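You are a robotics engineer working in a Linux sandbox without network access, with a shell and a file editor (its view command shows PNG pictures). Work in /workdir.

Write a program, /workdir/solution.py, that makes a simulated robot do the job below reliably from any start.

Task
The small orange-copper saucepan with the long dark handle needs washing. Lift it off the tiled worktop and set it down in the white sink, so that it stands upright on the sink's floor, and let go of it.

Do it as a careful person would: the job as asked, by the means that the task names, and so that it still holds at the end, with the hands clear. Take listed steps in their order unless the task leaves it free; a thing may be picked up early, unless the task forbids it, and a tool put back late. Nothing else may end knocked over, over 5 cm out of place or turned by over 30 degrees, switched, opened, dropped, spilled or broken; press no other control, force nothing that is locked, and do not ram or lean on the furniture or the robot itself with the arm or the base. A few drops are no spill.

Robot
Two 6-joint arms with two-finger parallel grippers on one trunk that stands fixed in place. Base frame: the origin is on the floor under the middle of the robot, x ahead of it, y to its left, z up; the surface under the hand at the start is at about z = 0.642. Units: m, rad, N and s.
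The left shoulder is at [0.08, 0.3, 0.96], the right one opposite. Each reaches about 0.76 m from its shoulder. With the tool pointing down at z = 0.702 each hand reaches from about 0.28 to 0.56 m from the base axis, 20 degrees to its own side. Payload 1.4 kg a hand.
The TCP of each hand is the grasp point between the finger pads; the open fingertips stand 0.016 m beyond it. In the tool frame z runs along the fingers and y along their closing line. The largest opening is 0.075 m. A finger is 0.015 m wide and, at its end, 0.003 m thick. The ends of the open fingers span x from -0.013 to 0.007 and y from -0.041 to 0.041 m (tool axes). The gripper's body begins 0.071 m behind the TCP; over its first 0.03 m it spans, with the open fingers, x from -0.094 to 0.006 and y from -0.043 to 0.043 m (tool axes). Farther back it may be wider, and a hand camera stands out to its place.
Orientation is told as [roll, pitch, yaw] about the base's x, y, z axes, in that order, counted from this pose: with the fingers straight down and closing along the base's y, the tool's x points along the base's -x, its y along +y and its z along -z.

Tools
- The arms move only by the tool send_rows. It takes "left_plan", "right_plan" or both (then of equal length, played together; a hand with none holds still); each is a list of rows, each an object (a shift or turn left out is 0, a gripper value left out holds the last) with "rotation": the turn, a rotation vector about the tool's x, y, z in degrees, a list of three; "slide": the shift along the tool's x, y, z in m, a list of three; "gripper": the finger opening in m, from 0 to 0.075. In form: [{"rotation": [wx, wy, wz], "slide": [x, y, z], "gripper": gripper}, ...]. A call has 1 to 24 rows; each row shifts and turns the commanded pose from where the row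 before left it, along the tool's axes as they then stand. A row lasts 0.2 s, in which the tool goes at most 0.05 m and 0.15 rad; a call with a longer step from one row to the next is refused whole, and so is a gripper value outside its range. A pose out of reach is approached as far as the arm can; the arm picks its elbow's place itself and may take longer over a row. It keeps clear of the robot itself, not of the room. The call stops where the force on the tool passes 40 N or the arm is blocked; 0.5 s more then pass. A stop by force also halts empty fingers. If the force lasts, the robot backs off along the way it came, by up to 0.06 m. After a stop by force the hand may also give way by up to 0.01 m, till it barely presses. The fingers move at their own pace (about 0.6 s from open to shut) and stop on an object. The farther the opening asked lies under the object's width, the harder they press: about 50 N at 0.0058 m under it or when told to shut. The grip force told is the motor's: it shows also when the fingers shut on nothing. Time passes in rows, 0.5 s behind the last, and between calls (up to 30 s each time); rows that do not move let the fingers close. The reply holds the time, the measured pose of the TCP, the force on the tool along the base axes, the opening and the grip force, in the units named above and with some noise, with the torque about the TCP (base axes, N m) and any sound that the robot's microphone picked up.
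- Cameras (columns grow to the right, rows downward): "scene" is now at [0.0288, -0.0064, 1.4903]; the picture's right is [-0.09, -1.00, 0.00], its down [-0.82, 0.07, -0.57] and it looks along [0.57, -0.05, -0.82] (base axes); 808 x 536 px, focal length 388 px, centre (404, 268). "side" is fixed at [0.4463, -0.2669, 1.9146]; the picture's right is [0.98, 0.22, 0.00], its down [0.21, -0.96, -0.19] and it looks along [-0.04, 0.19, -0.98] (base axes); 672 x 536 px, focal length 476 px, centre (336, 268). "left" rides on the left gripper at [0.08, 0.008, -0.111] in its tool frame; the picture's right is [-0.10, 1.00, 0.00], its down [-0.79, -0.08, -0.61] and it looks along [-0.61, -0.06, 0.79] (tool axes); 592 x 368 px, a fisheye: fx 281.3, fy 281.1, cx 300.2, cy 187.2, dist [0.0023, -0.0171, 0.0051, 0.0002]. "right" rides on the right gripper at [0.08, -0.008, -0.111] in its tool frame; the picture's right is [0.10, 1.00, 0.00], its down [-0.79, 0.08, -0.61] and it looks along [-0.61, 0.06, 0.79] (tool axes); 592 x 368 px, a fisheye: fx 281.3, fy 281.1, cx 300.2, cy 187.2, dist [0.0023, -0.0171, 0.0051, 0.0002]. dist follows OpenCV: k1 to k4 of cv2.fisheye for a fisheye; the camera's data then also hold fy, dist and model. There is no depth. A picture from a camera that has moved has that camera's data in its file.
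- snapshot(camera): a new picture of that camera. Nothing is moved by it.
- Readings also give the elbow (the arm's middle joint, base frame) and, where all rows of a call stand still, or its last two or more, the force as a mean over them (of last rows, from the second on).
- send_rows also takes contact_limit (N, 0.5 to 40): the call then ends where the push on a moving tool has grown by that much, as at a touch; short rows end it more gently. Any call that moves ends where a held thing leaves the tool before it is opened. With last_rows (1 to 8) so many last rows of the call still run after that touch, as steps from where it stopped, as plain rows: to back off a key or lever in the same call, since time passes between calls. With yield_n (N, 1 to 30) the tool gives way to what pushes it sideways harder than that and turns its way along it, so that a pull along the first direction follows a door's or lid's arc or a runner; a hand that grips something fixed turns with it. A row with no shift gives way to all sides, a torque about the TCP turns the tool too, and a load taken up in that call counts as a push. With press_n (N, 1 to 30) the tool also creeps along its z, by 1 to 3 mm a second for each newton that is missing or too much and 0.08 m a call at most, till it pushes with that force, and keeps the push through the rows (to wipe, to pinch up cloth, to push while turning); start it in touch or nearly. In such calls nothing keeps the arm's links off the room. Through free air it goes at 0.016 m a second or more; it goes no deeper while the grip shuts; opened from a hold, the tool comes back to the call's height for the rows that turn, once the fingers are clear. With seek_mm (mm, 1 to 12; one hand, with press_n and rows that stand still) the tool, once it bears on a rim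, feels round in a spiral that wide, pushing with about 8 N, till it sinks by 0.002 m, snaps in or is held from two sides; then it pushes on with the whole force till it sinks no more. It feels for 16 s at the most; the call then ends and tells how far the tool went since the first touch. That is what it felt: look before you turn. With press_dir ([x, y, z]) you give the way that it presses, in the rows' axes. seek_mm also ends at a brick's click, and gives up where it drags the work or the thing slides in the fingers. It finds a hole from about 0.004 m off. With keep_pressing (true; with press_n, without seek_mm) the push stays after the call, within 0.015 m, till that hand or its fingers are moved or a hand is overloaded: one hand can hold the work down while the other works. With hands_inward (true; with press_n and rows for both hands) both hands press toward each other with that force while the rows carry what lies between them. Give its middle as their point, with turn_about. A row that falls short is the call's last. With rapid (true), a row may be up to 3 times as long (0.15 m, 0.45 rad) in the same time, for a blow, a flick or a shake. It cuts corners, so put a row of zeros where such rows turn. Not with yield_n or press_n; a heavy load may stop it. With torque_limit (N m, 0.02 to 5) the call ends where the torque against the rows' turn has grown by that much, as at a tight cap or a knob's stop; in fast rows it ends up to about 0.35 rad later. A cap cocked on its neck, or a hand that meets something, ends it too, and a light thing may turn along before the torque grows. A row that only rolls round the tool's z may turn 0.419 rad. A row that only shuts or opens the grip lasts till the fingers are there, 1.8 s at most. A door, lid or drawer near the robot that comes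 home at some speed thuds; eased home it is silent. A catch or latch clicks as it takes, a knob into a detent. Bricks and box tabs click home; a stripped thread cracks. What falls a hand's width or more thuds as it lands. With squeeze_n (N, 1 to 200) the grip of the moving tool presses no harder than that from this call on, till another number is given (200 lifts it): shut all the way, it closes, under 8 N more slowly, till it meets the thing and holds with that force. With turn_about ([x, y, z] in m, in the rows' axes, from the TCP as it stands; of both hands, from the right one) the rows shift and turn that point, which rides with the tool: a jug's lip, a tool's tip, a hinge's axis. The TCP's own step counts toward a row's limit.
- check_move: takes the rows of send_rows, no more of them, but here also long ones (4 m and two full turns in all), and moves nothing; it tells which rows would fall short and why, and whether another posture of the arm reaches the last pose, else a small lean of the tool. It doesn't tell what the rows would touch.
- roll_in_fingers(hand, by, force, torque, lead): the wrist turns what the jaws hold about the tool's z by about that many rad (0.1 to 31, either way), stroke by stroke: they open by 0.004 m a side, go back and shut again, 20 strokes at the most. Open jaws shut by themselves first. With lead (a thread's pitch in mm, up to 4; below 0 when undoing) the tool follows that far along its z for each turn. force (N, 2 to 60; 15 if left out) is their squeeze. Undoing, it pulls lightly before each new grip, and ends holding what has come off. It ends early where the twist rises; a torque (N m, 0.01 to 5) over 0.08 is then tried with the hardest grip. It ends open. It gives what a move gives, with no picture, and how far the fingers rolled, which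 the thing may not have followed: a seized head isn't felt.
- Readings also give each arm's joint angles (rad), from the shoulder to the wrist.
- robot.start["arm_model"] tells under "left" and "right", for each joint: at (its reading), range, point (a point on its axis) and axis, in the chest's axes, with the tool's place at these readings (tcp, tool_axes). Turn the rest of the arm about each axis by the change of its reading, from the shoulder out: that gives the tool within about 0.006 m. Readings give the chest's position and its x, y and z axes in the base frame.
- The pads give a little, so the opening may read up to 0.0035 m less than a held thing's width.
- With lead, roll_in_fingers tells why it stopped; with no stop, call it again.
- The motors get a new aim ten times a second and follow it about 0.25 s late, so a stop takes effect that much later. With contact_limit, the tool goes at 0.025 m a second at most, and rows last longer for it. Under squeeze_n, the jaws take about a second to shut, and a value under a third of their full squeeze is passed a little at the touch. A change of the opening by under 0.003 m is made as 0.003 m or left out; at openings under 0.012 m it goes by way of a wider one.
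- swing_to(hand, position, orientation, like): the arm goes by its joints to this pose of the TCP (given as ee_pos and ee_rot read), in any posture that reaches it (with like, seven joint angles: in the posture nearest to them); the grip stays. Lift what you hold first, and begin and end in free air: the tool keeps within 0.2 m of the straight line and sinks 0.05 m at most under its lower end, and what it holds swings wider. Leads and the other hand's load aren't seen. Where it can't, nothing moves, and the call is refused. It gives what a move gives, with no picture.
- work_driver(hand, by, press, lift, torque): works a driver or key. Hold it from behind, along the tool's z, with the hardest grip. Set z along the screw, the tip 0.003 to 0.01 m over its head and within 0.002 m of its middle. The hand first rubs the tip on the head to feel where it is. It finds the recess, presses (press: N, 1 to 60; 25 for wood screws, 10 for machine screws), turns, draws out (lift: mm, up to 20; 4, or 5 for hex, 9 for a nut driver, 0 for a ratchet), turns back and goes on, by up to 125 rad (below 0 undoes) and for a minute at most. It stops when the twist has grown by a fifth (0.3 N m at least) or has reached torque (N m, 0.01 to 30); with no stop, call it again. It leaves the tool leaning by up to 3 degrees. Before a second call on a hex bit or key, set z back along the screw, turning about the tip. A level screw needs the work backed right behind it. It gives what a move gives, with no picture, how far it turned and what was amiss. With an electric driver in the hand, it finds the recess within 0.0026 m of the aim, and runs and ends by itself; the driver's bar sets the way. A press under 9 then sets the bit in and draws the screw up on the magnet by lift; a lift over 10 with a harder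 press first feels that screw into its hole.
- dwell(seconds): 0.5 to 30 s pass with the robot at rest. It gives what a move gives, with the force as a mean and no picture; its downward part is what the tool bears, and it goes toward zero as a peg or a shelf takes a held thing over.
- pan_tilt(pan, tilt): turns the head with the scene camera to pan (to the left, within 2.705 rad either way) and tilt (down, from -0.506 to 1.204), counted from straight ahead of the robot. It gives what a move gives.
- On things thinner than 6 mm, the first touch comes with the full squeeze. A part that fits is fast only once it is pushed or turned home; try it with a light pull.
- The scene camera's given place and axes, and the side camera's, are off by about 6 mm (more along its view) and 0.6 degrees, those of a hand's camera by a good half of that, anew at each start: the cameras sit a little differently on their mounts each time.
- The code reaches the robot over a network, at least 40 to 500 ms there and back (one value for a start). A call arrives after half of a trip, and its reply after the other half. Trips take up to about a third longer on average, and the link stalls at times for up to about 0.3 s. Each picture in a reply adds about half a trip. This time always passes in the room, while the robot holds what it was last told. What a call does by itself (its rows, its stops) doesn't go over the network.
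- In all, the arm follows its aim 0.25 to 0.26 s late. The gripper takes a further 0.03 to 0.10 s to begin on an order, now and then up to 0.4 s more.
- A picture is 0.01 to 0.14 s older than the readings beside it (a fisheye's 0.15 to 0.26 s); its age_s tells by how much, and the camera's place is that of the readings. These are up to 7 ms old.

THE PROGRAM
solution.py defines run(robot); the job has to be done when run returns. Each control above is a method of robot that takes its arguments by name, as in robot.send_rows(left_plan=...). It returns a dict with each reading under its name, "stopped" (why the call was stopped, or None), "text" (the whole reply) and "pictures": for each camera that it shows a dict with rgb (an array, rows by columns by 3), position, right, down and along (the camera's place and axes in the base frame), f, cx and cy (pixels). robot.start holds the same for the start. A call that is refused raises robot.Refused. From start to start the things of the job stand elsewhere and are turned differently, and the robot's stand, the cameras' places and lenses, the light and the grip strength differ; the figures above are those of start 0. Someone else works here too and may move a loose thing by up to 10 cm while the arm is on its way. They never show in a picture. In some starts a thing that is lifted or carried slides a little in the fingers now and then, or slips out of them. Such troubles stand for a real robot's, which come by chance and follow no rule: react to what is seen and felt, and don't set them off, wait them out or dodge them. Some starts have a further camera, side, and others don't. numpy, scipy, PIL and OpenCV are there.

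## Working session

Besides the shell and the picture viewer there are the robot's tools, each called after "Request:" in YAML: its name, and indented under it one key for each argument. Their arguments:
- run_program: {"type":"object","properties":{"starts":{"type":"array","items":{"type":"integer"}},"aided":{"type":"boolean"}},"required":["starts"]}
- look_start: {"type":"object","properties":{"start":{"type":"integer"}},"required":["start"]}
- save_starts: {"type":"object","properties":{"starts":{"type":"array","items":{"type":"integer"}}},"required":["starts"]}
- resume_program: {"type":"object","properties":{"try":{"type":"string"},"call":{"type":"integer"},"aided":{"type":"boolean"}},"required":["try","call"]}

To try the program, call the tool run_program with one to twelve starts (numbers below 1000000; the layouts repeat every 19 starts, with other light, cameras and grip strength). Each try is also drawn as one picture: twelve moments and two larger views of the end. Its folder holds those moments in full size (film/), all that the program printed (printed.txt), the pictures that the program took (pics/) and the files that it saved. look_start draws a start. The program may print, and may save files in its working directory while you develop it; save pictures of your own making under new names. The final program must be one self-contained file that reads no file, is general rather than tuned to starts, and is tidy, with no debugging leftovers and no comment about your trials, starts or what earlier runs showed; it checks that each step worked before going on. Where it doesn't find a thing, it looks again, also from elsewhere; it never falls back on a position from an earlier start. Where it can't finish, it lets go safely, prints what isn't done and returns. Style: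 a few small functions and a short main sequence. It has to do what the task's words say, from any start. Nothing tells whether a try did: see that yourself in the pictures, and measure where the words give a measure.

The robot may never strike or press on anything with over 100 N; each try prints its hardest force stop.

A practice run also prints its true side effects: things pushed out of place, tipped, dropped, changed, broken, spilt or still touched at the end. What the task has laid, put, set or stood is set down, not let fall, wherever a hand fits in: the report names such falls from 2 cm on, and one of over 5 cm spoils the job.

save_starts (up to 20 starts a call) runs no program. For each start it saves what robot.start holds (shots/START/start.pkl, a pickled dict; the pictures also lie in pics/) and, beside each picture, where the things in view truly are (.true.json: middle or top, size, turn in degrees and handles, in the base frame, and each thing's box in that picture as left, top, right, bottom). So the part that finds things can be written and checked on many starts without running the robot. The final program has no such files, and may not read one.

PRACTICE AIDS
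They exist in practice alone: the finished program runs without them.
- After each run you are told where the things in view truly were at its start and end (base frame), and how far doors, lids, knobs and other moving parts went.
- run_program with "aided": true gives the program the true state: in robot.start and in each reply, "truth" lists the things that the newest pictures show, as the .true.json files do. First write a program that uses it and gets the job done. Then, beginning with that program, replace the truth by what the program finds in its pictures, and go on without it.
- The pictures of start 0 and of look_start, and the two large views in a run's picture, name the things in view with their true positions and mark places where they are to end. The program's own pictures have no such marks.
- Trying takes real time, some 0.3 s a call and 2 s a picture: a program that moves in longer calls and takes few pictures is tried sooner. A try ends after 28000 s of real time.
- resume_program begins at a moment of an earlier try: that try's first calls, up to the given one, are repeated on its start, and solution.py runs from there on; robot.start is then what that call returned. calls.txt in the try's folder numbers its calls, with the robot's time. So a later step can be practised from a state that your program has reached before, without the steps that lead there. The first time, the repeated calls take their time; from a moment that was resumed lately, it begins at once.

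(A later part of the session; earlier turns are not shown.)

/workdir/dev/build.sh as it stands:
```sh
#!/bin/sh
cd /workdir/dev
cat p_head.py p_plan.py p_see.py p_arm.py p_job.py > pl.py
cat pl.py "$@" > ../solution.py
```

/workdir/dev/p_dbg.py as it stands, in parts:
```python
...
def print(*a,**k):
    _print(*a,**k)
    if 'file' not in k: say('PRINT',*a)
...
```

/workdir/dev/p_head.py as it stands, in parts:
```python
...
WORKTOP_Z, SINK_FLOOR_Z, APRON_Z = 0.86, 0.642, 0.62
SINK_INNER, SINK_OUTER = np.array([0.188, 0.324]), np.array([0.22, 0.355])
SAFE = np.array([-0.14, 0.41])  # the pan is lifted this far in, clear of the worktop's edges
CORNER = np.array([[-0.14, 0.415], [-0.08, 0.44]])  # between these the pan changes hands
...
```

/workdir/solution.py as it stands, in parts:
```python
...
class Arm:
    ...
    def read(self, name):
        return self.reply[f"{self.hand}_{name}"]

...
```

View /tmp/s.png

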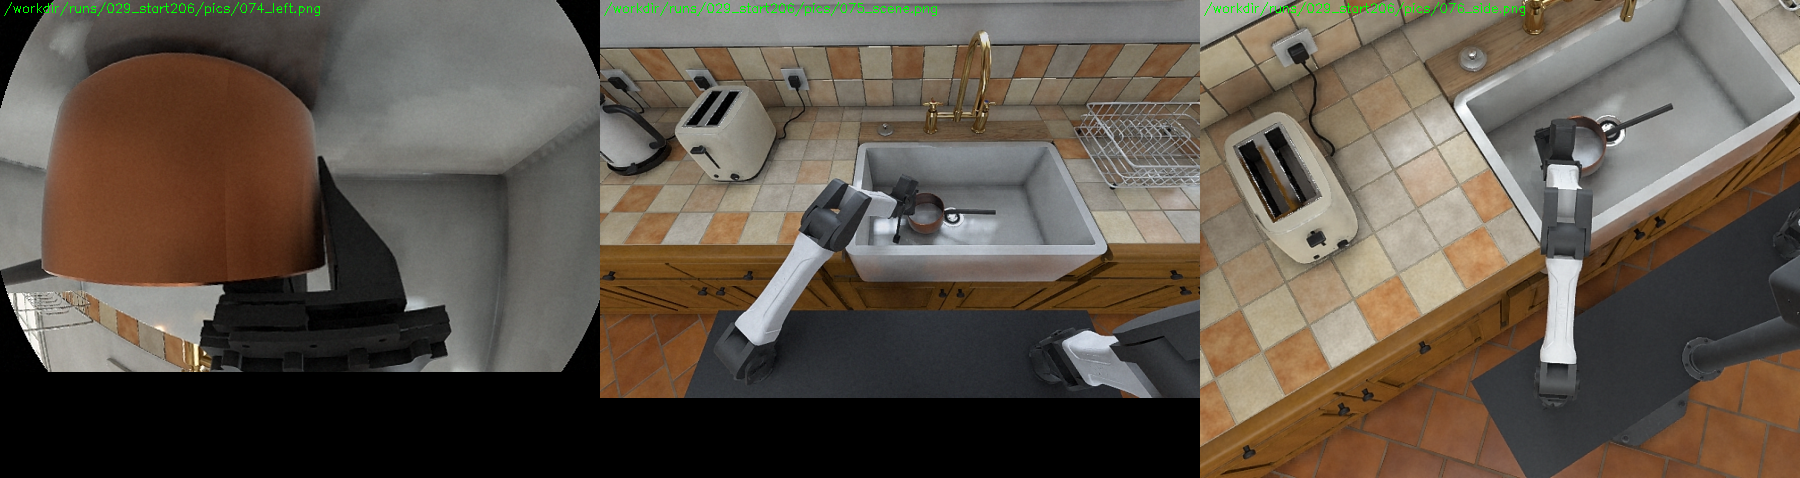

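```bash
cd /workdir/dev; python3 - <<'EOF'
s=open('p_head.py').read()
old='SINK_INNER, SINK_OUTER = np.array([0.188, 0.324]), np.array([0.22, 0.355])\n'
assert old in s
open('p_head.py','w').write(s.replace(old,'SINK_OUTER = np.array([0.22, 0.355])  # half of its depth and width\n'))
EOF
./build.sh; diff final_v2.py ../solution.py; cp ../solution.py final_v3.py; md5sum ../solution.py; grep -n "truth\|pickle\|open(\|import " ../solution.py; cd ..; python3 -c "import solution; print(solution.run)"
```

```text
20c20
< SINK_INNER, SINK_OUTER = np.array([0.188, 0.324]), np.array([0.22, 0.355])
---
> SINK_OUTER = np.array([0.22, 0.355])  # half of its depth and width
79a0486eae1146605a0fd0869cd7fd44  ../solution.py
9:from collections import namedtuple
10:from contextlib import suppress
11:from functools import cache, partial
12:from itertools import product
14:import cv2
15:import numpy as np
16:from scipy.spatial.transform import Rotation
<function run at 0x7fbd15b3d1c0>
```

Request:
run_program:
  starts: [304,305,306,307,308,309,310,311,312,313,319,322]

```text
start 304: the program ran to its end; ended at 131 s after 62 calls; force stops 0; side effects: none; picture: runs/030_start304/film.png
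truly, at the start (base frame, m): small copper saucepan middle [0.424, 0.213, 0.915], turned -130.0 degrees; kitchen sink inside top [0.518, -0.25, 0.642], turned -90.0 degrees; toaster browning dial middle [0.542, 0.47, 0.898], turned to 100.0 degrees (shut 0.0, open 250.0); odds and ends drawer middle [0.473, 0.439, 0.68], slid to 0.0 (shut 0.0, open 0.328); toaster cancel button middle [0.545, 0.53, 0.898], slid to -0.0 (shut 0.0, open 0.002); second cold tap middle [0.795, -0.34, 0.976], turned to 0.0 degrees (shut 0.0, open 85.0); toaster lever middle [0.651, 0.5, 0.986], slid to -0.0 (shut 0.0, open 0.076); second tap spout middle [0.717, -0.25, 1.142], turned to 0.0 degrees (shut 0.0, open 60.0); toaster middle [0.682, 0.5, 0.955], turned -90.0 degrees; second hot tap middle [0.795, -0.16, 0.976], turned to 0.0 degrees (shut 0.0, open 85.0)
truly, at the end (base frame, m): small copper saucepan middle [0.58, -0.28, 0.697], turned -92.0 degrees; kitchen sink inside top [0.518, -0.25, 0.642], turned -90.0 degrees; toaster browning dial middle [0.542, 0.47, 0.898], turned to 100.0 degrees (shut 0.0, open 250.0)
truly, parts that move: toaster browning dial turns from 0 (shut) to 250 (open) degrees: 100 at the start, 100 to 100 on the way, 100 at the end; odds and ends drawer slides from 0 (shut) to 328 (open) mm: 0 at the start, 0 to 0 on the way, 0 at the end; toaster cancel button slides from 0 (shut) to 2 (open) mm: -0 at the start, -0 to -0 on the way, -0 at the end; second cold tap turns from 0 (shut) to 85 (open) degrees: 0 at the start, 0 to 0 on the way, 0 at the end; toaster lever slides from 0 (shut) to 76 (open) mm: -0 at the start, -0 to -0 on the way, -0 at the end; second tap spout turns from 0 (shut) to 60 (open) degrees: 0 at the start, 0 to 0 on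 the way, 0 at the end; second hot tap turns from 0 (shut) to 85 (open) degrees: 0 at the start, 0 to 0 on the way, 0 at the end; sink cupboard left door turns from 0 (shut) to 100 (open) degrees: 0 at the start, 0 to 0 on the way, 0 at the end
The saucepan stands upright in the sink.

start 305: the program ran to its end; ended at 141 s after 70 calls; force stops 0; side effects: none; picture: runs/030_start305/film.png
truly, at the start (base frame, m): small copper saucepan middle [0.452, 0.223, 0.915], turned 175.0 degrees; kitchen sink inside top [0.568, -0.3, 0.642], turned -90.0 degrees; toaster browning dial middle [0.592, 0.42, 0.898], turned to 100.0 degrees (shut 0.0, open 250.0); odds and ends drawer middle [0.523, 0.389, 0.68], slid to 0.0 (shut 0.0, open 0.328); toaster lever middle [0.701, 0.45, 0.986], slid to -0.0 (shut 0.0, open 0.076); toaster middle [0.732, 0.45, 0.955], turned -90.0 degrees; kettle switch middle [0.623, 0.763, 0.898], turned to 0.0 degrees (shut 0.0, open 14.0)
truly, at the end (base frame, m): small copper saucepan middle [0.608, -0.21, 0.697], turned -98.0 degrees; kitchen sink inside top [0.568, -0.3, 0.642], turned -90.0 degrees
truly, parts that move: toaster browning dial turns from 0 (shut) to 250 (open) degrees: 100 at the start, 100 to 100 on the way, 100 at the end; odds and ends drawer slides from 0 (shut) to 328 (open) mm: 0 at the start, 0 to 0 on the way, 0 at the end; toaster lever slides from 0 (shut) to 76 (open) mm: -0 at the start, -0 to -0 on the way, -0 at the end; kettle switch turns from 0 (shut) to 14 (open) degrees: 0 at the start, 0 to 0 on the way, 0 at the end; second tap spout turns from 0 (shut) to 60 (open) degrees: 0 at the start, 0 to 0 on the way, 0 at the end; second hot tap turns from 0 (shut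) to 85 (open) degrees: 0 at the start, 0 to 0 on the way, 0 at the end; sink cupboard left door turns from 0 (shut) to 100 (open) degrees: 0 at the start, 0 to 0 on the way, 0 at the end; second cold tap turns from 0 (shut) to 85 (open) degrees: 0 at the start, 0 to 0 on the way, 0 at the end
Starting afresh: the pan is not where it was.
The saucepan stands upright in the sink.

start 306: the program ran to its end; ended at 119 s after 62 calls; force stops 0; side effects: none; picture: runs/030_start306/film.png
truly, at the start (base frame, m): small copper saucepan middle [0.591, 0.215, 0.915], turned -120.0 degrees; kitchen sink inside top [0.568, -0.25, 0.642], turned -90.0 degrees; toaster browning dial middle [0.592, 0.47, 0.898], turned to 100.0 degrees (shut 0.0, open 250.0); odds and ends drawer middle [0.523, 0.439, 0.68], slid to 0.0 (shut 0.0, open 0.328); toaster cancel button middle [0.595, 0.53, 0.898], slid to -0.0 (shut 0.0, open 0.002); toaster lever middle [0.701, 0.5, 0.986], slid to -0.0 (shut 0.0, open 0.076); toaster middle [0.732, 0.5, 0.955], turned -90.0 degrees
truly, at the end (base frame, m): small copper saucepan middle [0.614, -0.168, 0.697], turned -88.0 degrees; kitchen sink inside top [0.568, -0.25, 0.642], turned -90.0 degrees; toaster browning dial middle [0.592, 0.47, 0.898], turned to 100.0 degrees (shut 0.0, open 250.0)
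truly, parts that move: toaster browning dial turns from 0 (shut) to 250 (open) degrees: 100 at the start, 100 to 100 on the way, 100 at the end; odds and ends drawer slides from 0 (shut) to 328 (open) mm: 0 at the start, 0 to 0 on the way, 0 at the end; toaster cancel button slides from 0 (shut) to 2 (open) mm: -0 at the start, -0 to -0 on the way, -0 at the end; toaster lever slides from 0 (shut) to 76 (open) mm: -0 at the start, -0 to -0 on the way, -0 at the end; second tap spout turns from 0 (shut) to 60 (open) degrees: 0 at the start, 0 to 0 on the way, 0 at the end; second cold tap turns from 0 (shut) to 85 (open) degrees: 0 at the start, 0 to 0 on the way, 0 at the end; second hot tap turns from 0 (shut) to 85 (open) degrees: 0 at the start, 0 to 0 on the way, 0 at the end; sink cupboard left door turns from 0 (shut) to 100 (open) degrees: 0 at the start, 0 to 0 on the way, 0 at the end
The saucepan stands upright in the sink.

start 307: the program ran to its end; ended at 148 s after 69 calls; force stops 0; side effects: none; picture: runs/030_start307/film.png
truly, at the start (base frame, m): small copper saucepan middle [0.338, 0.217, 0.915], turned -92.0 degrees; kitchen sink inside top [0.518, -0.3, 0.642], turned -90.0 degrees; toaster browning dial middle [0.542, 0.42, 0.898], turned to 100.0 degrees (shut 0.0, open 250.0); toaster cancel button middle [0.545, 0.48, 0.898], slid to -0.0 (shut 0.0, open 0.002); odds and ends drawer middle [0.473, 0.389, 0.68], slid to 0.0 (shut 0.0, open 0.328); toaster middle [0.682, 0.45, 0.955], turned -90.0 degrees; toaster cord middle [0.866, 0.326, 0.879]; second tap spout middle [0.717, -0.3, 1.142], turned to 0.0 degrees (shut 0.0, open 60.0); second hot tap middle [0.795, -0.21, 0.976], turned to 0.0 degrees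 (shut 0.0, open 85.0); second cold tap middle [0.795, -0.39, 0.976], turned to 0.0 degrees (shut 0.0, open 85.0)
truly, at the end (base frame, m): small copper saucepan middle [0.547, -0.279, 0.697], turned -94.0 degrees; kitchen sink inside top [0.518, -0.3, 0.642], turned -90.0 degrees; toaster cancel button middle [0.545, 0.48, 0.898], slid to -0.0 (shut 0.0, open 0.002); toaster browning dial middle [0.542, 0.42, 0.898], turned to 100.0 degrees (shut 0.0, open 250.0)
truly, parts that move: toaster browning dial turns from 0 (shut) to 250 (open) degrees: 100 at the start, 100 to 100 on the way, 100 at the end; toaster cancel button slides from 0 (shut) to 2 (open) mm: -0 at the start, -0 to -0 on the way, -0 at the end; odds and ends drawer slides from 0 (shut) to 328 (open) mm: 0 at the start, 0 to 0 on the way, 0 at the end; second tap spout turns from 0 (shut) to 60 (open) degrees: 0 at the start, 0 to 0 on the way, 0 at the end; second hot tap turns from 0 (shut) to 85 (open) degrees: 0 at the start, 0 to 0 on the way, 0 at the end; second cold tap turns from 0 (shut) to 85 (open) degrees: 0 at the start, 0 to 0 on the way, 0 at the end; toaster lever slides from 0 (shut) to 76 (open) mm: -0 at the start, -0 to -0 on the way, -0 at the end; kettle switch turns from 0 (shut) to 14 (open) degrees: 0 at the start, 0 to 0 on the way, 0 at the end
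Starting afresh: the pan is not where it was.
The saucepan stands upright in the sink.

start 308: the program ran to its end; ended at 79 s after 35 calls; force stops 0; side effects: none; picture: runs/030_start308/film.png
truly, at the start (base frame, m): small copper saucepan middle [0.503, 0.062, 0.915], turned -77.0 degrees; kitchen sink inside top [0.568, -0.4, 0.642], turned -90.0 degrees; toaster browning dial middle [0.592, 0.32, 0.898], turned to 100.0 degrees (shut 0.0, open 250.0); odds and ends drawer middle [0.523, 0.289, 0.68], slid to 0.0 (shut 0.0, open 0.328); toaster lever middle [0.701, 0.35, 0.986], slid to -0.0 (shut 0.0, open 0.076); toaster middle [0.732, 0.35, 0.955], turned -90.0 degrees; kettle switch middle [0.623, 0.663, 0.898], turned to 0.0 degrees (shut 0.0, open 14.0)
truly, at the end (base frame, m): small copper saucepan middle [0.606, -0.315, 0.697], turned -94.0 degrees; kitchen sink inside top [0.568, -0.4, 0.642], turned -90.0 degrees
truly, parts that move: toaster browning dial turns from 0 (shut) to 250 (open) degrees: 100 at the start, 100 to 100 on the way, 100 at the end; odds and ends drawer slides from 0 (shut) to 328 (open) mm: 0 at the start, 0 to 0 on the way, 0 at the end; toaster lever slides from 0 (shut) to 76 (open) mm: -0 at the start, -0 to -0 on the way, -0 at the end; kettle switch turns from 0 (shut) to 14 (open) degrees: 0 at the start, 0 to 0 on the way, 0 at the end; second tap spout turns from 0 (shut) to 60 (open) degrees: 0 at the start, 0 to 0 on the way, 0 at the end; toaster cancel button slides from 0 (shut) to 2 (open) mm: -0 at the start, -0 to -0 on the way, -0 at the end; second hot tap turns from 0 (shut) to 85 (open) degrees: 0 at the start, 0 to 0 on the way, 0 at the end; sink cupboard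 left door turns from 0 (shut) to 100 (open) degrees: 0 at the start, 0 to 0 on the way, 0 at the end
The saucepan stands upright in the sink.

start 309: the program ran to its end; ended at 155 s after 81 calls; force stops 0; side effects: none; picture: runs/030_start309/film.png
truly, at the start (base frame, m): small copper saucepan middle [0.422, 0.324, 0.915], turned 63.0 degrees; kitchen sink inside top [0.568, -0.25, 0.642], turned -90.0 degrees; toaster browning dial middle [0.592, 0.47, 0.898], turned to 100.0 degrees (shut 0.0, open 250.0); toaster cancel button middle [0.595, 0.53, 0.898], slid to -0.0 (shut 0.0, open 0.002); odds and ends drawer middle [0.523, 0.439, 0.68], slid to 0.0 (shut 0.0, open 0.328); toaster lever middle [0.701, 0.5, 0.986], slid to -0.0 (shut 0.0, open 0.076); toaster middle [0.732, 0.5, 0.955], turned -90.0 degrees; toaster cord middle [0.916, 0.376, 0.879]
truly, at the end (base frame, m): small copper saucepan middle [0.599, -0.281, 0.697], turned -96.0 degrees; kitchen sink inside top [0.568, -0.25, 0.642], turned -90.0 degrees
truly, parts that move: toaster browning dial turns from 0 (shut) to 250 (open) degrees: 100 at the start, 100 to 100 on the way, 100 at the end; toaster cancel button slides from 0 (shut) to 2 (open) mm: -0 at the start, -0 to -0 on the way, -0 at the end; odds and ends drawer slides from 0 (shut) to 328 (open) mm: 0 at the start, 0 to 0 on the way, 0 at the end; toaster lever slides from 0 (shut) to 76 (open) mm: -0 at the start, -0 to -0 on the way, -0 at the end; second tap spout turns from 0 (shut) to 60 (open) degrees: 0 at the start, 0 to 0 on the way, 0 at the end; second cold tap turns from 0 (shut) to 85 (open) degrees: 0 at the start, 0 to 0 on the way, 0 at the end; second hot tap turns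 from 0 (shut) to 85 (open) degrees: 0 at the start, 0 to 0 on the way, 0 at the end
Starting afresh: the pan slipped out.
The saucepan stands upright in the sink.

start 310: the program ran to its end; ended at 125 s after 59 calls; force stops 0; side effects: none; picture: runs/030_start310/film.png
truly, at the start (base frame, m): small copper saucepan middle [0.378, 0.168, 0.915], turned -113.0 degrees; kitchen sink inside top [0.518, -0.3, 0.642], turned -90.0 degrees; toaster browning dial middle [0.542, 0.42, 0.898], turned to 100.0 degrees (shut 0.0, open 250.0); toaster cancel button middle [0.545, 0.48, 0.898], slid to -0.0 (shut 0.0, open 0.002); odds and ends drawer middle [0.473, 0.389, 0.68], slid to 0.0 (shut 0.0, open 0.328); toaster lever middle [0.651, 0.45, 0.986], slid to -0.0 (shut 0.0, open 0.076); toaster middle [0.682, 0.45, 0.955], turned -90.0 degrees; toaster cord middle [0.866, 0.326, 0.879]; second tap spout middle [0.717, -0.3, 1.142], turned to 0.0 degrees (shut 0.0, open 60.0); second hot tap middle [0.795, -0.21, 0.976], turned to 0.0 degrees (shut 0.0, open 85.0); second cold tap middle [0.795, -0.39, 0.976], turned to 0.0 degrees (shut 0.0, open 85.0); plug middle [0.792, -0.139, 0.885], turned -90.0 degrees
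truly, at the end (base frame, m): small copper saucepan middle [0.527, -0.274, 0.697], turned -99.0 degrees; kitchen sink inside top [0.518, -0.3, 0.642], turned -90.0 degrees; toaster cancel button middle [0.545, 0.48, 0.898], slid to -0.0 (shut 0.0, open 0.002); toaster browning dial middle [0.542, 0.42, 0.898], turned to 100.0 degrees (shut 0.0, open 250.0)
truly, parts that move: toaster browning dial turns from 0 (shut) to 250 (open) degrees: 100 at the start, 100 to 100 on the way, 100 at the end; toaster cancel button slides from 0 (shut) to 2 (open) mm: -0 at the start, -0 to -0 on the way, -0 at the end; odds and ends drawer slides from 0 (shut) to 328 (open) mm: 0 at the start, 0 to 0 on the way, 0 at the end; toaster lever slides from 0 (shut) to 76 (open) mm: -0 at the start, -0 to -0 on the way, -0 at the end; second tap spout turns from 0 (shut) to 60 (open) degrees: 0 at the start, 0 to 0 on the way, 0 at the end; second hot tap turns from 0 (shut) to 85 (open) degrees: 0 at the start, 0 to 0 on the way, 0 at the end; second cold tap turns from 0 (shut) to 85 (open) degrees: 0 at the start, 0 to 0 on the way, 0 at the end; sink cupboard left door turns from 0 (shut) to 100 (open) degrees: 0 at the start, 0 to 0 on the way, 0 at the end
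The saucepan stands upright in the sink.

start 311: the program ran to its end; ended at 70 s after 30 calls; force stops 1, the hardest at 40 N; side effects: milk pan does not stay where it was left; picture: runs/030_start311/film.png
truly, at the start (base frame, m): small copper saucepan middle [0.548, 0.159, 0.915], turned -27.0 degrees; kitchen sink inside top [0.518, -0.35, 0.642], turned -90.0 degrees; toaster browning dial middle [0.542, 0.37, 0.898], turned to 100.0 degrees (shut 0.0, open 250.0); odds and ends drawer middle [0.473, 0.339, 0.68], slid to 0.0 (shut 0.0, open 0.328); toaster cancel button middle [0.545, 0.43, 0.898], slid to -0.0 (shut 0.0, open 0.002); toaster lever middle [0.651, 0.4, 0.986], slid to -0.0 (shut 0.0, open 0.076); toaster middle [0.682, 0.4, 0.955], turned -90.0 degrees; second hot tap middle [0.795, -0.26, 0.976], turned to 0.0 degrees (shut 0.0, open 85.0); second tap spout middle [0.717, -0.35, 1.142], turned to 0.0 degrees (shut 0.0, open 60.0); second cold tap middle [0.795, -0.44, 0.976], turned to 0.0 degrees (shut 0.0, open 85.0); plug middle [0.792, -0.096, 0.885], turned -90.0 degrees
truly, at the end (base frame, m): small copper saucepan middle [0.511, -0.285, 0.697], turned -132.0 degrees; kitchen sink inside top [0.518, -0.35, 0.642], turned -90.0 degrees; plug middle [0.792, -0.096, 0.885], turned -90.0 degrees; second hot tap middle [0.795, -0.26, 0.976], turned to 0.0 degrees (shut 0.0, open 85.0); toaster cancel button middle [0.545, 0.43, 0.898], slid to -0.0 (shut 0.0, open 0.002); toaster browning dial middle [0.542, 0.37, 0.898], turned to 100.0 degrees (shut 0.0, open 250.0); sink cupboard left door middle [0.318, -0.12, 0.343], turned to 0.0 degrees (shut 0.0, open 100.0)
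truly, parts that move: toaster browning dial turns from 0 (shut) to 250 (open) degrees: 100 at the start, 100 to 100 on the way, 100 at the end; odds and ends drawer slides from 0 (shut) to 328 (open) mm: 0 at the start, 0 to 0 on the way, 0 at the end; toaster cancel button slides from 0 (shut) to 2 (open) mm: -0 at the start, -0 to -0 on the way, -0 at the end; toaster lever slides from 0 (shut) to 76 (open) mm: -0 at the start, -0 to -0 on the way, -0 at the end; second hot tap turns from 0 (shut) to 85 (open) degrees: 0 at the start, 0 to 0 on the way, 0 at the end; second tap spout turns from 0 (shut) to 60 (open) degrees: 0 at the start, 0 to 0 on the way, 0 at the end; second cold tap turns from 0 (shut) to 85 (open) degrees: 0 at the start, 0 to 0 on the way, 0 at the end; sink cupboard left door turns from 0 (shut) to 100 (open) degrees: 0 at the start, 0 to 0 on the way, 0 at the end
Not done: the saucepan was not set down in the sink (stopped in row 3 (right hand): the force on the tool passed its limit at 40 N (the readings are from after the stop); the commanded pose is now the measured one).

start 312: the program ran to its end; ended at 307 s after 158 calls; force stops 0; side effects: none; picture: runs/030_start312/film.png
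truly, at the start (base frame, m): small copper saucepan middle [0.446, 0.359, 0.915], turned 157.0 degrees; kitchen sink inside top [0.568, -0.2, 0.642], turned -90.0 degrees; toaster browning dial middle [0.592, 0.52, 0.898], turned to 100.0 degrees (shut 0.0, open 250.0); odds and ends drawer middle [0.523, 0.489, 0.68], slid to 0.0 (shut 0.0, open 0.328); toaster lever middle [0.701, 0.55, 0.986], slid to -0.0 (shut 0.0, open 0.076); kettle switch middle [0.623, 0.863, 0.898], turned to 0.0 degrees (shut 0.0, open 14.0)
truly, at the end (base frame, m): small copper saucepan middle [0.534, -0.139, 0.697], turned 114.0 degrees; kitchen sink inside top [0.568, -0.2, 0.642], turned -90.0 degrees; toaster browning dial middle [0.592, 0.52, 0.898], turned to 100.0 degrees (shut 0.0, open 250.0); toaster cancel button middle [0.595, 0.58, 0.898], slid to -0.0 (shut 0.0, open 0.002)
truly, parts that move: toaster browning dial turns from 0 (shut) to 250 (open) degrees: 100 at the start, 100 to 100 on the way, 100 at the end; odds and ends drawer slides from 0 (shut) to 328 (open) mm: 0 at the start, 0 to 0 on the way, 0 at the end; toaster lever slides from 0 (shut) to 76 (open) mm: -0 at the start, -0 to -0 on the way, -0 at the end; kettle switch turns from 0 (shut) to 14 (open) degrees: 0 at the start, 0 to 0 on the way, 0 at the end; second tap spout turns from 0 (shut) to 60 (open) degrees: 0 at the start, 0 to 0 on the way, 0 at the end; second cold tap turns from 0 (shut) to 85 (open) degrees: 0 at the start, 0 to 0 on the way, 0 at the end; toaster cancel button slides from 0 (shut) to 2 (open) mm: -0 at the start, -0 to -0 on the way, -0 at the end; second hot tap turns from 0 (shut) to 85 (open) degrees: 0 at the start, 0 to 0 on the way, 0 at the end
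Starting afresh: the pan is not where it was.
Starting afresh: the pan slid in the fingers.
Starting afresh: the pan slid in the fingers.
Starting afresh: the pan slid in the fingers.
Starting afresh: stopped in row 2 (right hand): the arm was blocked; the commanded pose is now the measured one.
The saucepan stands upright in the sink.

start 313: the program ran to its end; ended at 114 s after 60 calls; force stops 0; side effects: none; picture: runs/030_start313/film.png
truly, at the start (base frame, m): small copper saucepan middle [0.398, 0.359, 0.915], turned -115.0 degrees; kitchen sink inside top [0.518, -0.25, 0.642], turned -90.0 degrees; toaster browning dial middle [0.542, 0.47, 0.898], turned to 100.0 degrees (shut 0.0, open 250.0); odds and ends drawer middle [0.473, 0.439, 0.68], slid to 0.0 (shut 0.0, open 0.328); kettle switch middle [0.573, 0.813, 0.898], turned to 0.0 degrees (shut 0.0, open 14.0); second cold tap middle [0.795, -0.34, 0.976], turned to 0.0 degrees (shut 0.0, open 85.0); toaster lever middle [0.651, 0.5, 0.986], slid to -0.0 (shut 0.0, open 0.076); second tap spout middle [0.717, -0.25, 1.142], turned to 0.0 degrees (shut 0.0, open 60.0); tea towel drawer middle [0.473, 0.886, 0.68], slid to -0.0 (shut 0.0, open 0.328); second hot tap middle [0.795, -0.16, 0.976], turned to 0.0 degrees (shut 0.0, open 85.0); toaster middle [0.682, 0.5, 0.955], turned -90.0 degrees
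truly, at the end (base frame, m): small copper saucepan middle [0.539, -0.243, 0.697], turned -95.0 degrees; kitchen sink inside top [0.518, -0.25, 0.642], turned -90.0 degrees; toaster cancel button middle [0.545, 0.53, 0.898], slid to -0.0 (shut 0.0, open 0.002); toaster browning dial middle [0.542, 0.47, 0.898], turned to 100.0 degrees (shut 0.0, open 250.0)
truly, parts that move: toaster browning dial turns from 0 (shut) to 250 (open) degrees: 100 at the start, 100 to 100 on the way, 100 at the end; odds and ends drawer slides from 0 (shut) to 328 (open) mm: 0 at the start, 0 to 0 on the way, 0 at the end; kettle switch turns from 0 (shut) to 14 (open) degrees: 0 at the start, 0 to 0 on the way, 0 at the end; second cold tap turns from 0 (shut) to 85 (open) degrees: 0 at the start, 0 to 0 on the way, 0 at the end; toaster lever slides from 0 (shut) to 76 (open) mm: -0 at the start, -0 to -0 on the way, -0 at the end; second tap spout turns from 0 (shut) to 60 (open) degrees: 0 at the start, 0 to 0 on the way, 0 at the end; tea towel drawer slides from 0 (shut) to 328 (open) mm: -0 at the start, -0 to -0 on the way, -0 at the end; second hot tap turns from 0 (shut) to 85 (open) degrees: 0 at the start, 0 to 0 on the way, 0 at the end
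The saucepan stands upright in the sink.

start 319: the program ran to its end; ended at 175 s after 87 calls; force stops 0; side effects: none; picture: runs/030_start319/film.png
truly, at the start (base frame, m): small copper saucepan middle [0.451, 0.278, 0.915], turned -156.0 degrees; kitchen sink inside top [0.568, -0.3, 0.642], turned -90.0 degrees; toaster browning dial middle [0.592, 0.42, 0.898], turned to 100.0 degrees (shut 0.0, open 250.0); odds and ends drawer middle [0.523, 0.389, 0.68], slid to 0.0 (shut 0.0, open 0.328); toaster lever middle [0.701, 0.45, 0.986], slid to -0.0 (shut 0.0, open 0.076); toaster middle [0.732, 0.45, 0.955], turned -90.0 degrees; kettle switch middle [0.623, 0.763, 0.898], turned to 0.0 degrees (shut 0.0, open 14.0)
truly, at the end (base frame, m): small copper saucepan middle [0.6, -0.311, 0.697], turned -102.0 degrees; kitchen sink inside top [0.568, -0.3, 0.642], turned -90.0 degrees
truly, parts that move: toaster browning dial turns from 0 (shut) to 250 (open) degrees: 100 at the start, 100 to 100 on the way, 100 at the end; odds and ends drawer slides from 0 (shut) to 328 (open) mm: 0 at the start, 0 to 0 on the way, 0 at the end; toaster lever slides from 0 (shut) to 76 (open) mm: -0 at the start, -0 to -0 on the way, -0 at the end; kettle switch turns from 0 (shut) to 14 (open) degrees: 0 at the start, 0 to 0 on the way, 0 at the end; second tap spout turns from 0 (shut) to 60 (open) degrees: 0 at the start, 0 to 0 on the way, 0 at the end; toaster cancel button slides from 0 (shut) to 2 (open) mm: -0 at the start, -0 to -0 on the way, -0 at the end; second hot tap turns from 0 (shut) to 85 (open) degrees: 0 at the start, 0 to 0 on the way, 0 at the end; second cold tap turns from 0 (shut) to 85 (open) degrees: 0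 at the start, 0 to 0 on the way, 0 at the end
The saucepan stands upright in the sink.

start 322: the program ran to its end; ended at 126 s after 63 calls; force stops 0; side effects: none; picture: runs/030_start322/film.png
truly, at the start (base frame, m): small copper saucepan middle [0.496, 0.169, 0.915], turned -147.0 degrees; kitchen sink inside top [0.518, -0.3, 0.642], turned -90.0 degrees; toaster browning dial middle [0.542, 0.42, 0.898], turned to 100.0 degrees (shut 0.0, open 250.0); toaster cancel button middle [0.545, 0.48, 0.898], slid to -0.0 (shut 0.0, open 0.002); odds and ends drawer middle [0.473, 0.389, 0.68], slid to 0.0 (shut 0.0, open 0.328); toaster lever middle [0.651, 0.45, 0.986], slid to -0.0 (shut 0.0, open 0.076); toaster middle [0.682, 0.45, 0.955], turned -90.0 degrees; second tap spout middle [0.717, -0.3, 1.142], turned to 0.0 degrees (shut 0.0, open 60.0); second hot tap middle [0.795, -0.21, 0.976], turned to 0.0 degrees (shut 0.0, open 85.0); second cold tap middle [0.795, -0.39, 0.976], turned to 0.0 degrees (shut 0.0, open 85.0); plug middle [0.792, -0.107, 0.885], turned -90.0 degrees
truly, at the end (base frame, m): small copper saucepan middle [0.54, -0.256, 0.697], turned -98.0 degrees; kitchen sink inside top [0.518, -0.3, 0.642], turned -90.0 degrees; toaster browning dial middle [0.542, 0.42, 0.898], turned to 100.0 degrees (shut 0.0, open 250.0)
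truly, parts that move: toaster browning dial turns from 0 (shut) to 250 (open) degrees: 100 at the start, 100 to 100 on the way, 100 at the end; toaster cancel button slides from 0 (shut) to 2 (open) mm: -0 at the start, -0 to -0 on the way, -0 at the end; odds and ends drawer slides from 0 (shut) to 328 (open) mm: 0 at the start, 0 to 0 on the way, 0 at the end; toaster lever slides from 0 (shut) to 76 (open) mm: -0 at the start, -0 to -0 on the way, -0 at the end; second tap spout turns from 0 (shut) to 60 (open) degrees: 0 at the start, 0 to 0 on the way, 0 at the end; second hot tap turns from 0 (shut) to 85 (open) degrees: 0 at the start, 0 to 0 on the way, 0 at the end; second cold tap turns from 0 (shut) to 85 (open) degrees: 0 at the start, 0 to 0 on the way, 0 at the end; kettle switch turns from 0 (shut) to 14 (open) degrees: 0 at the start, 0 to 0 on the way, 0 at the end
The saucepan stands upright in the sink.
```

```bash
cd /workdir; md5sum solution.py; ls runs | tail -15; ls runs/030_start311; cat runs/030_start311/calls.txt; cat runs/030_start311/printed.txt
```

```text
79a0486eae1146605a0fd0869cd7fd44  solution.py
028_start210
028_start211
029_start206
030_start304
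030_start305
030_start306
030_start307
030_start308
030_start309
030_start310
030_start311
030_start312
030_start313
030_start319
030_start322
calls.txt
film
film.png
pics
printed.txt
solution.py
1 1.9 s send_rows
2 5.7 s send_rows
3 7.0 s send_rows
4 9.0 s send_rows
5 12.9 s send_rows
6 14.3 s send_rows
7 15.6 s pan_tilt
8 15.9 s snapshot
9 30.4 s pan_tilt
10 30.7 s snapshot
11 38.5 s send_rows
12 41.3 s send_rows
13 41.5 s snapshot
14 43.4 s send_rows
15 43.7 s snapshot
16 47.1 s send_rows
17 47.4 s snapshot
18 49.5 s send_rows
19 51.4 s send_rows
20 52.6 s send_rows
21 54.2 s send_rows
22 55.6 s send_rows
23 55.9 s snapshot
24 62.1 s send_rows
25 64.3 s send_rows
26 65.2 s send_rows
27 66.3 s send_rows
28 67.2 s send_rows
29 68.2 s send_rows
30 69.9 s send_rows
Not done: the saucepan was not set down in the sink (stopped in row 3 (right hand): the force on the tool passed its limit at 40 N (the readings are from after the stop); the commanded pose is now the measured one).
```

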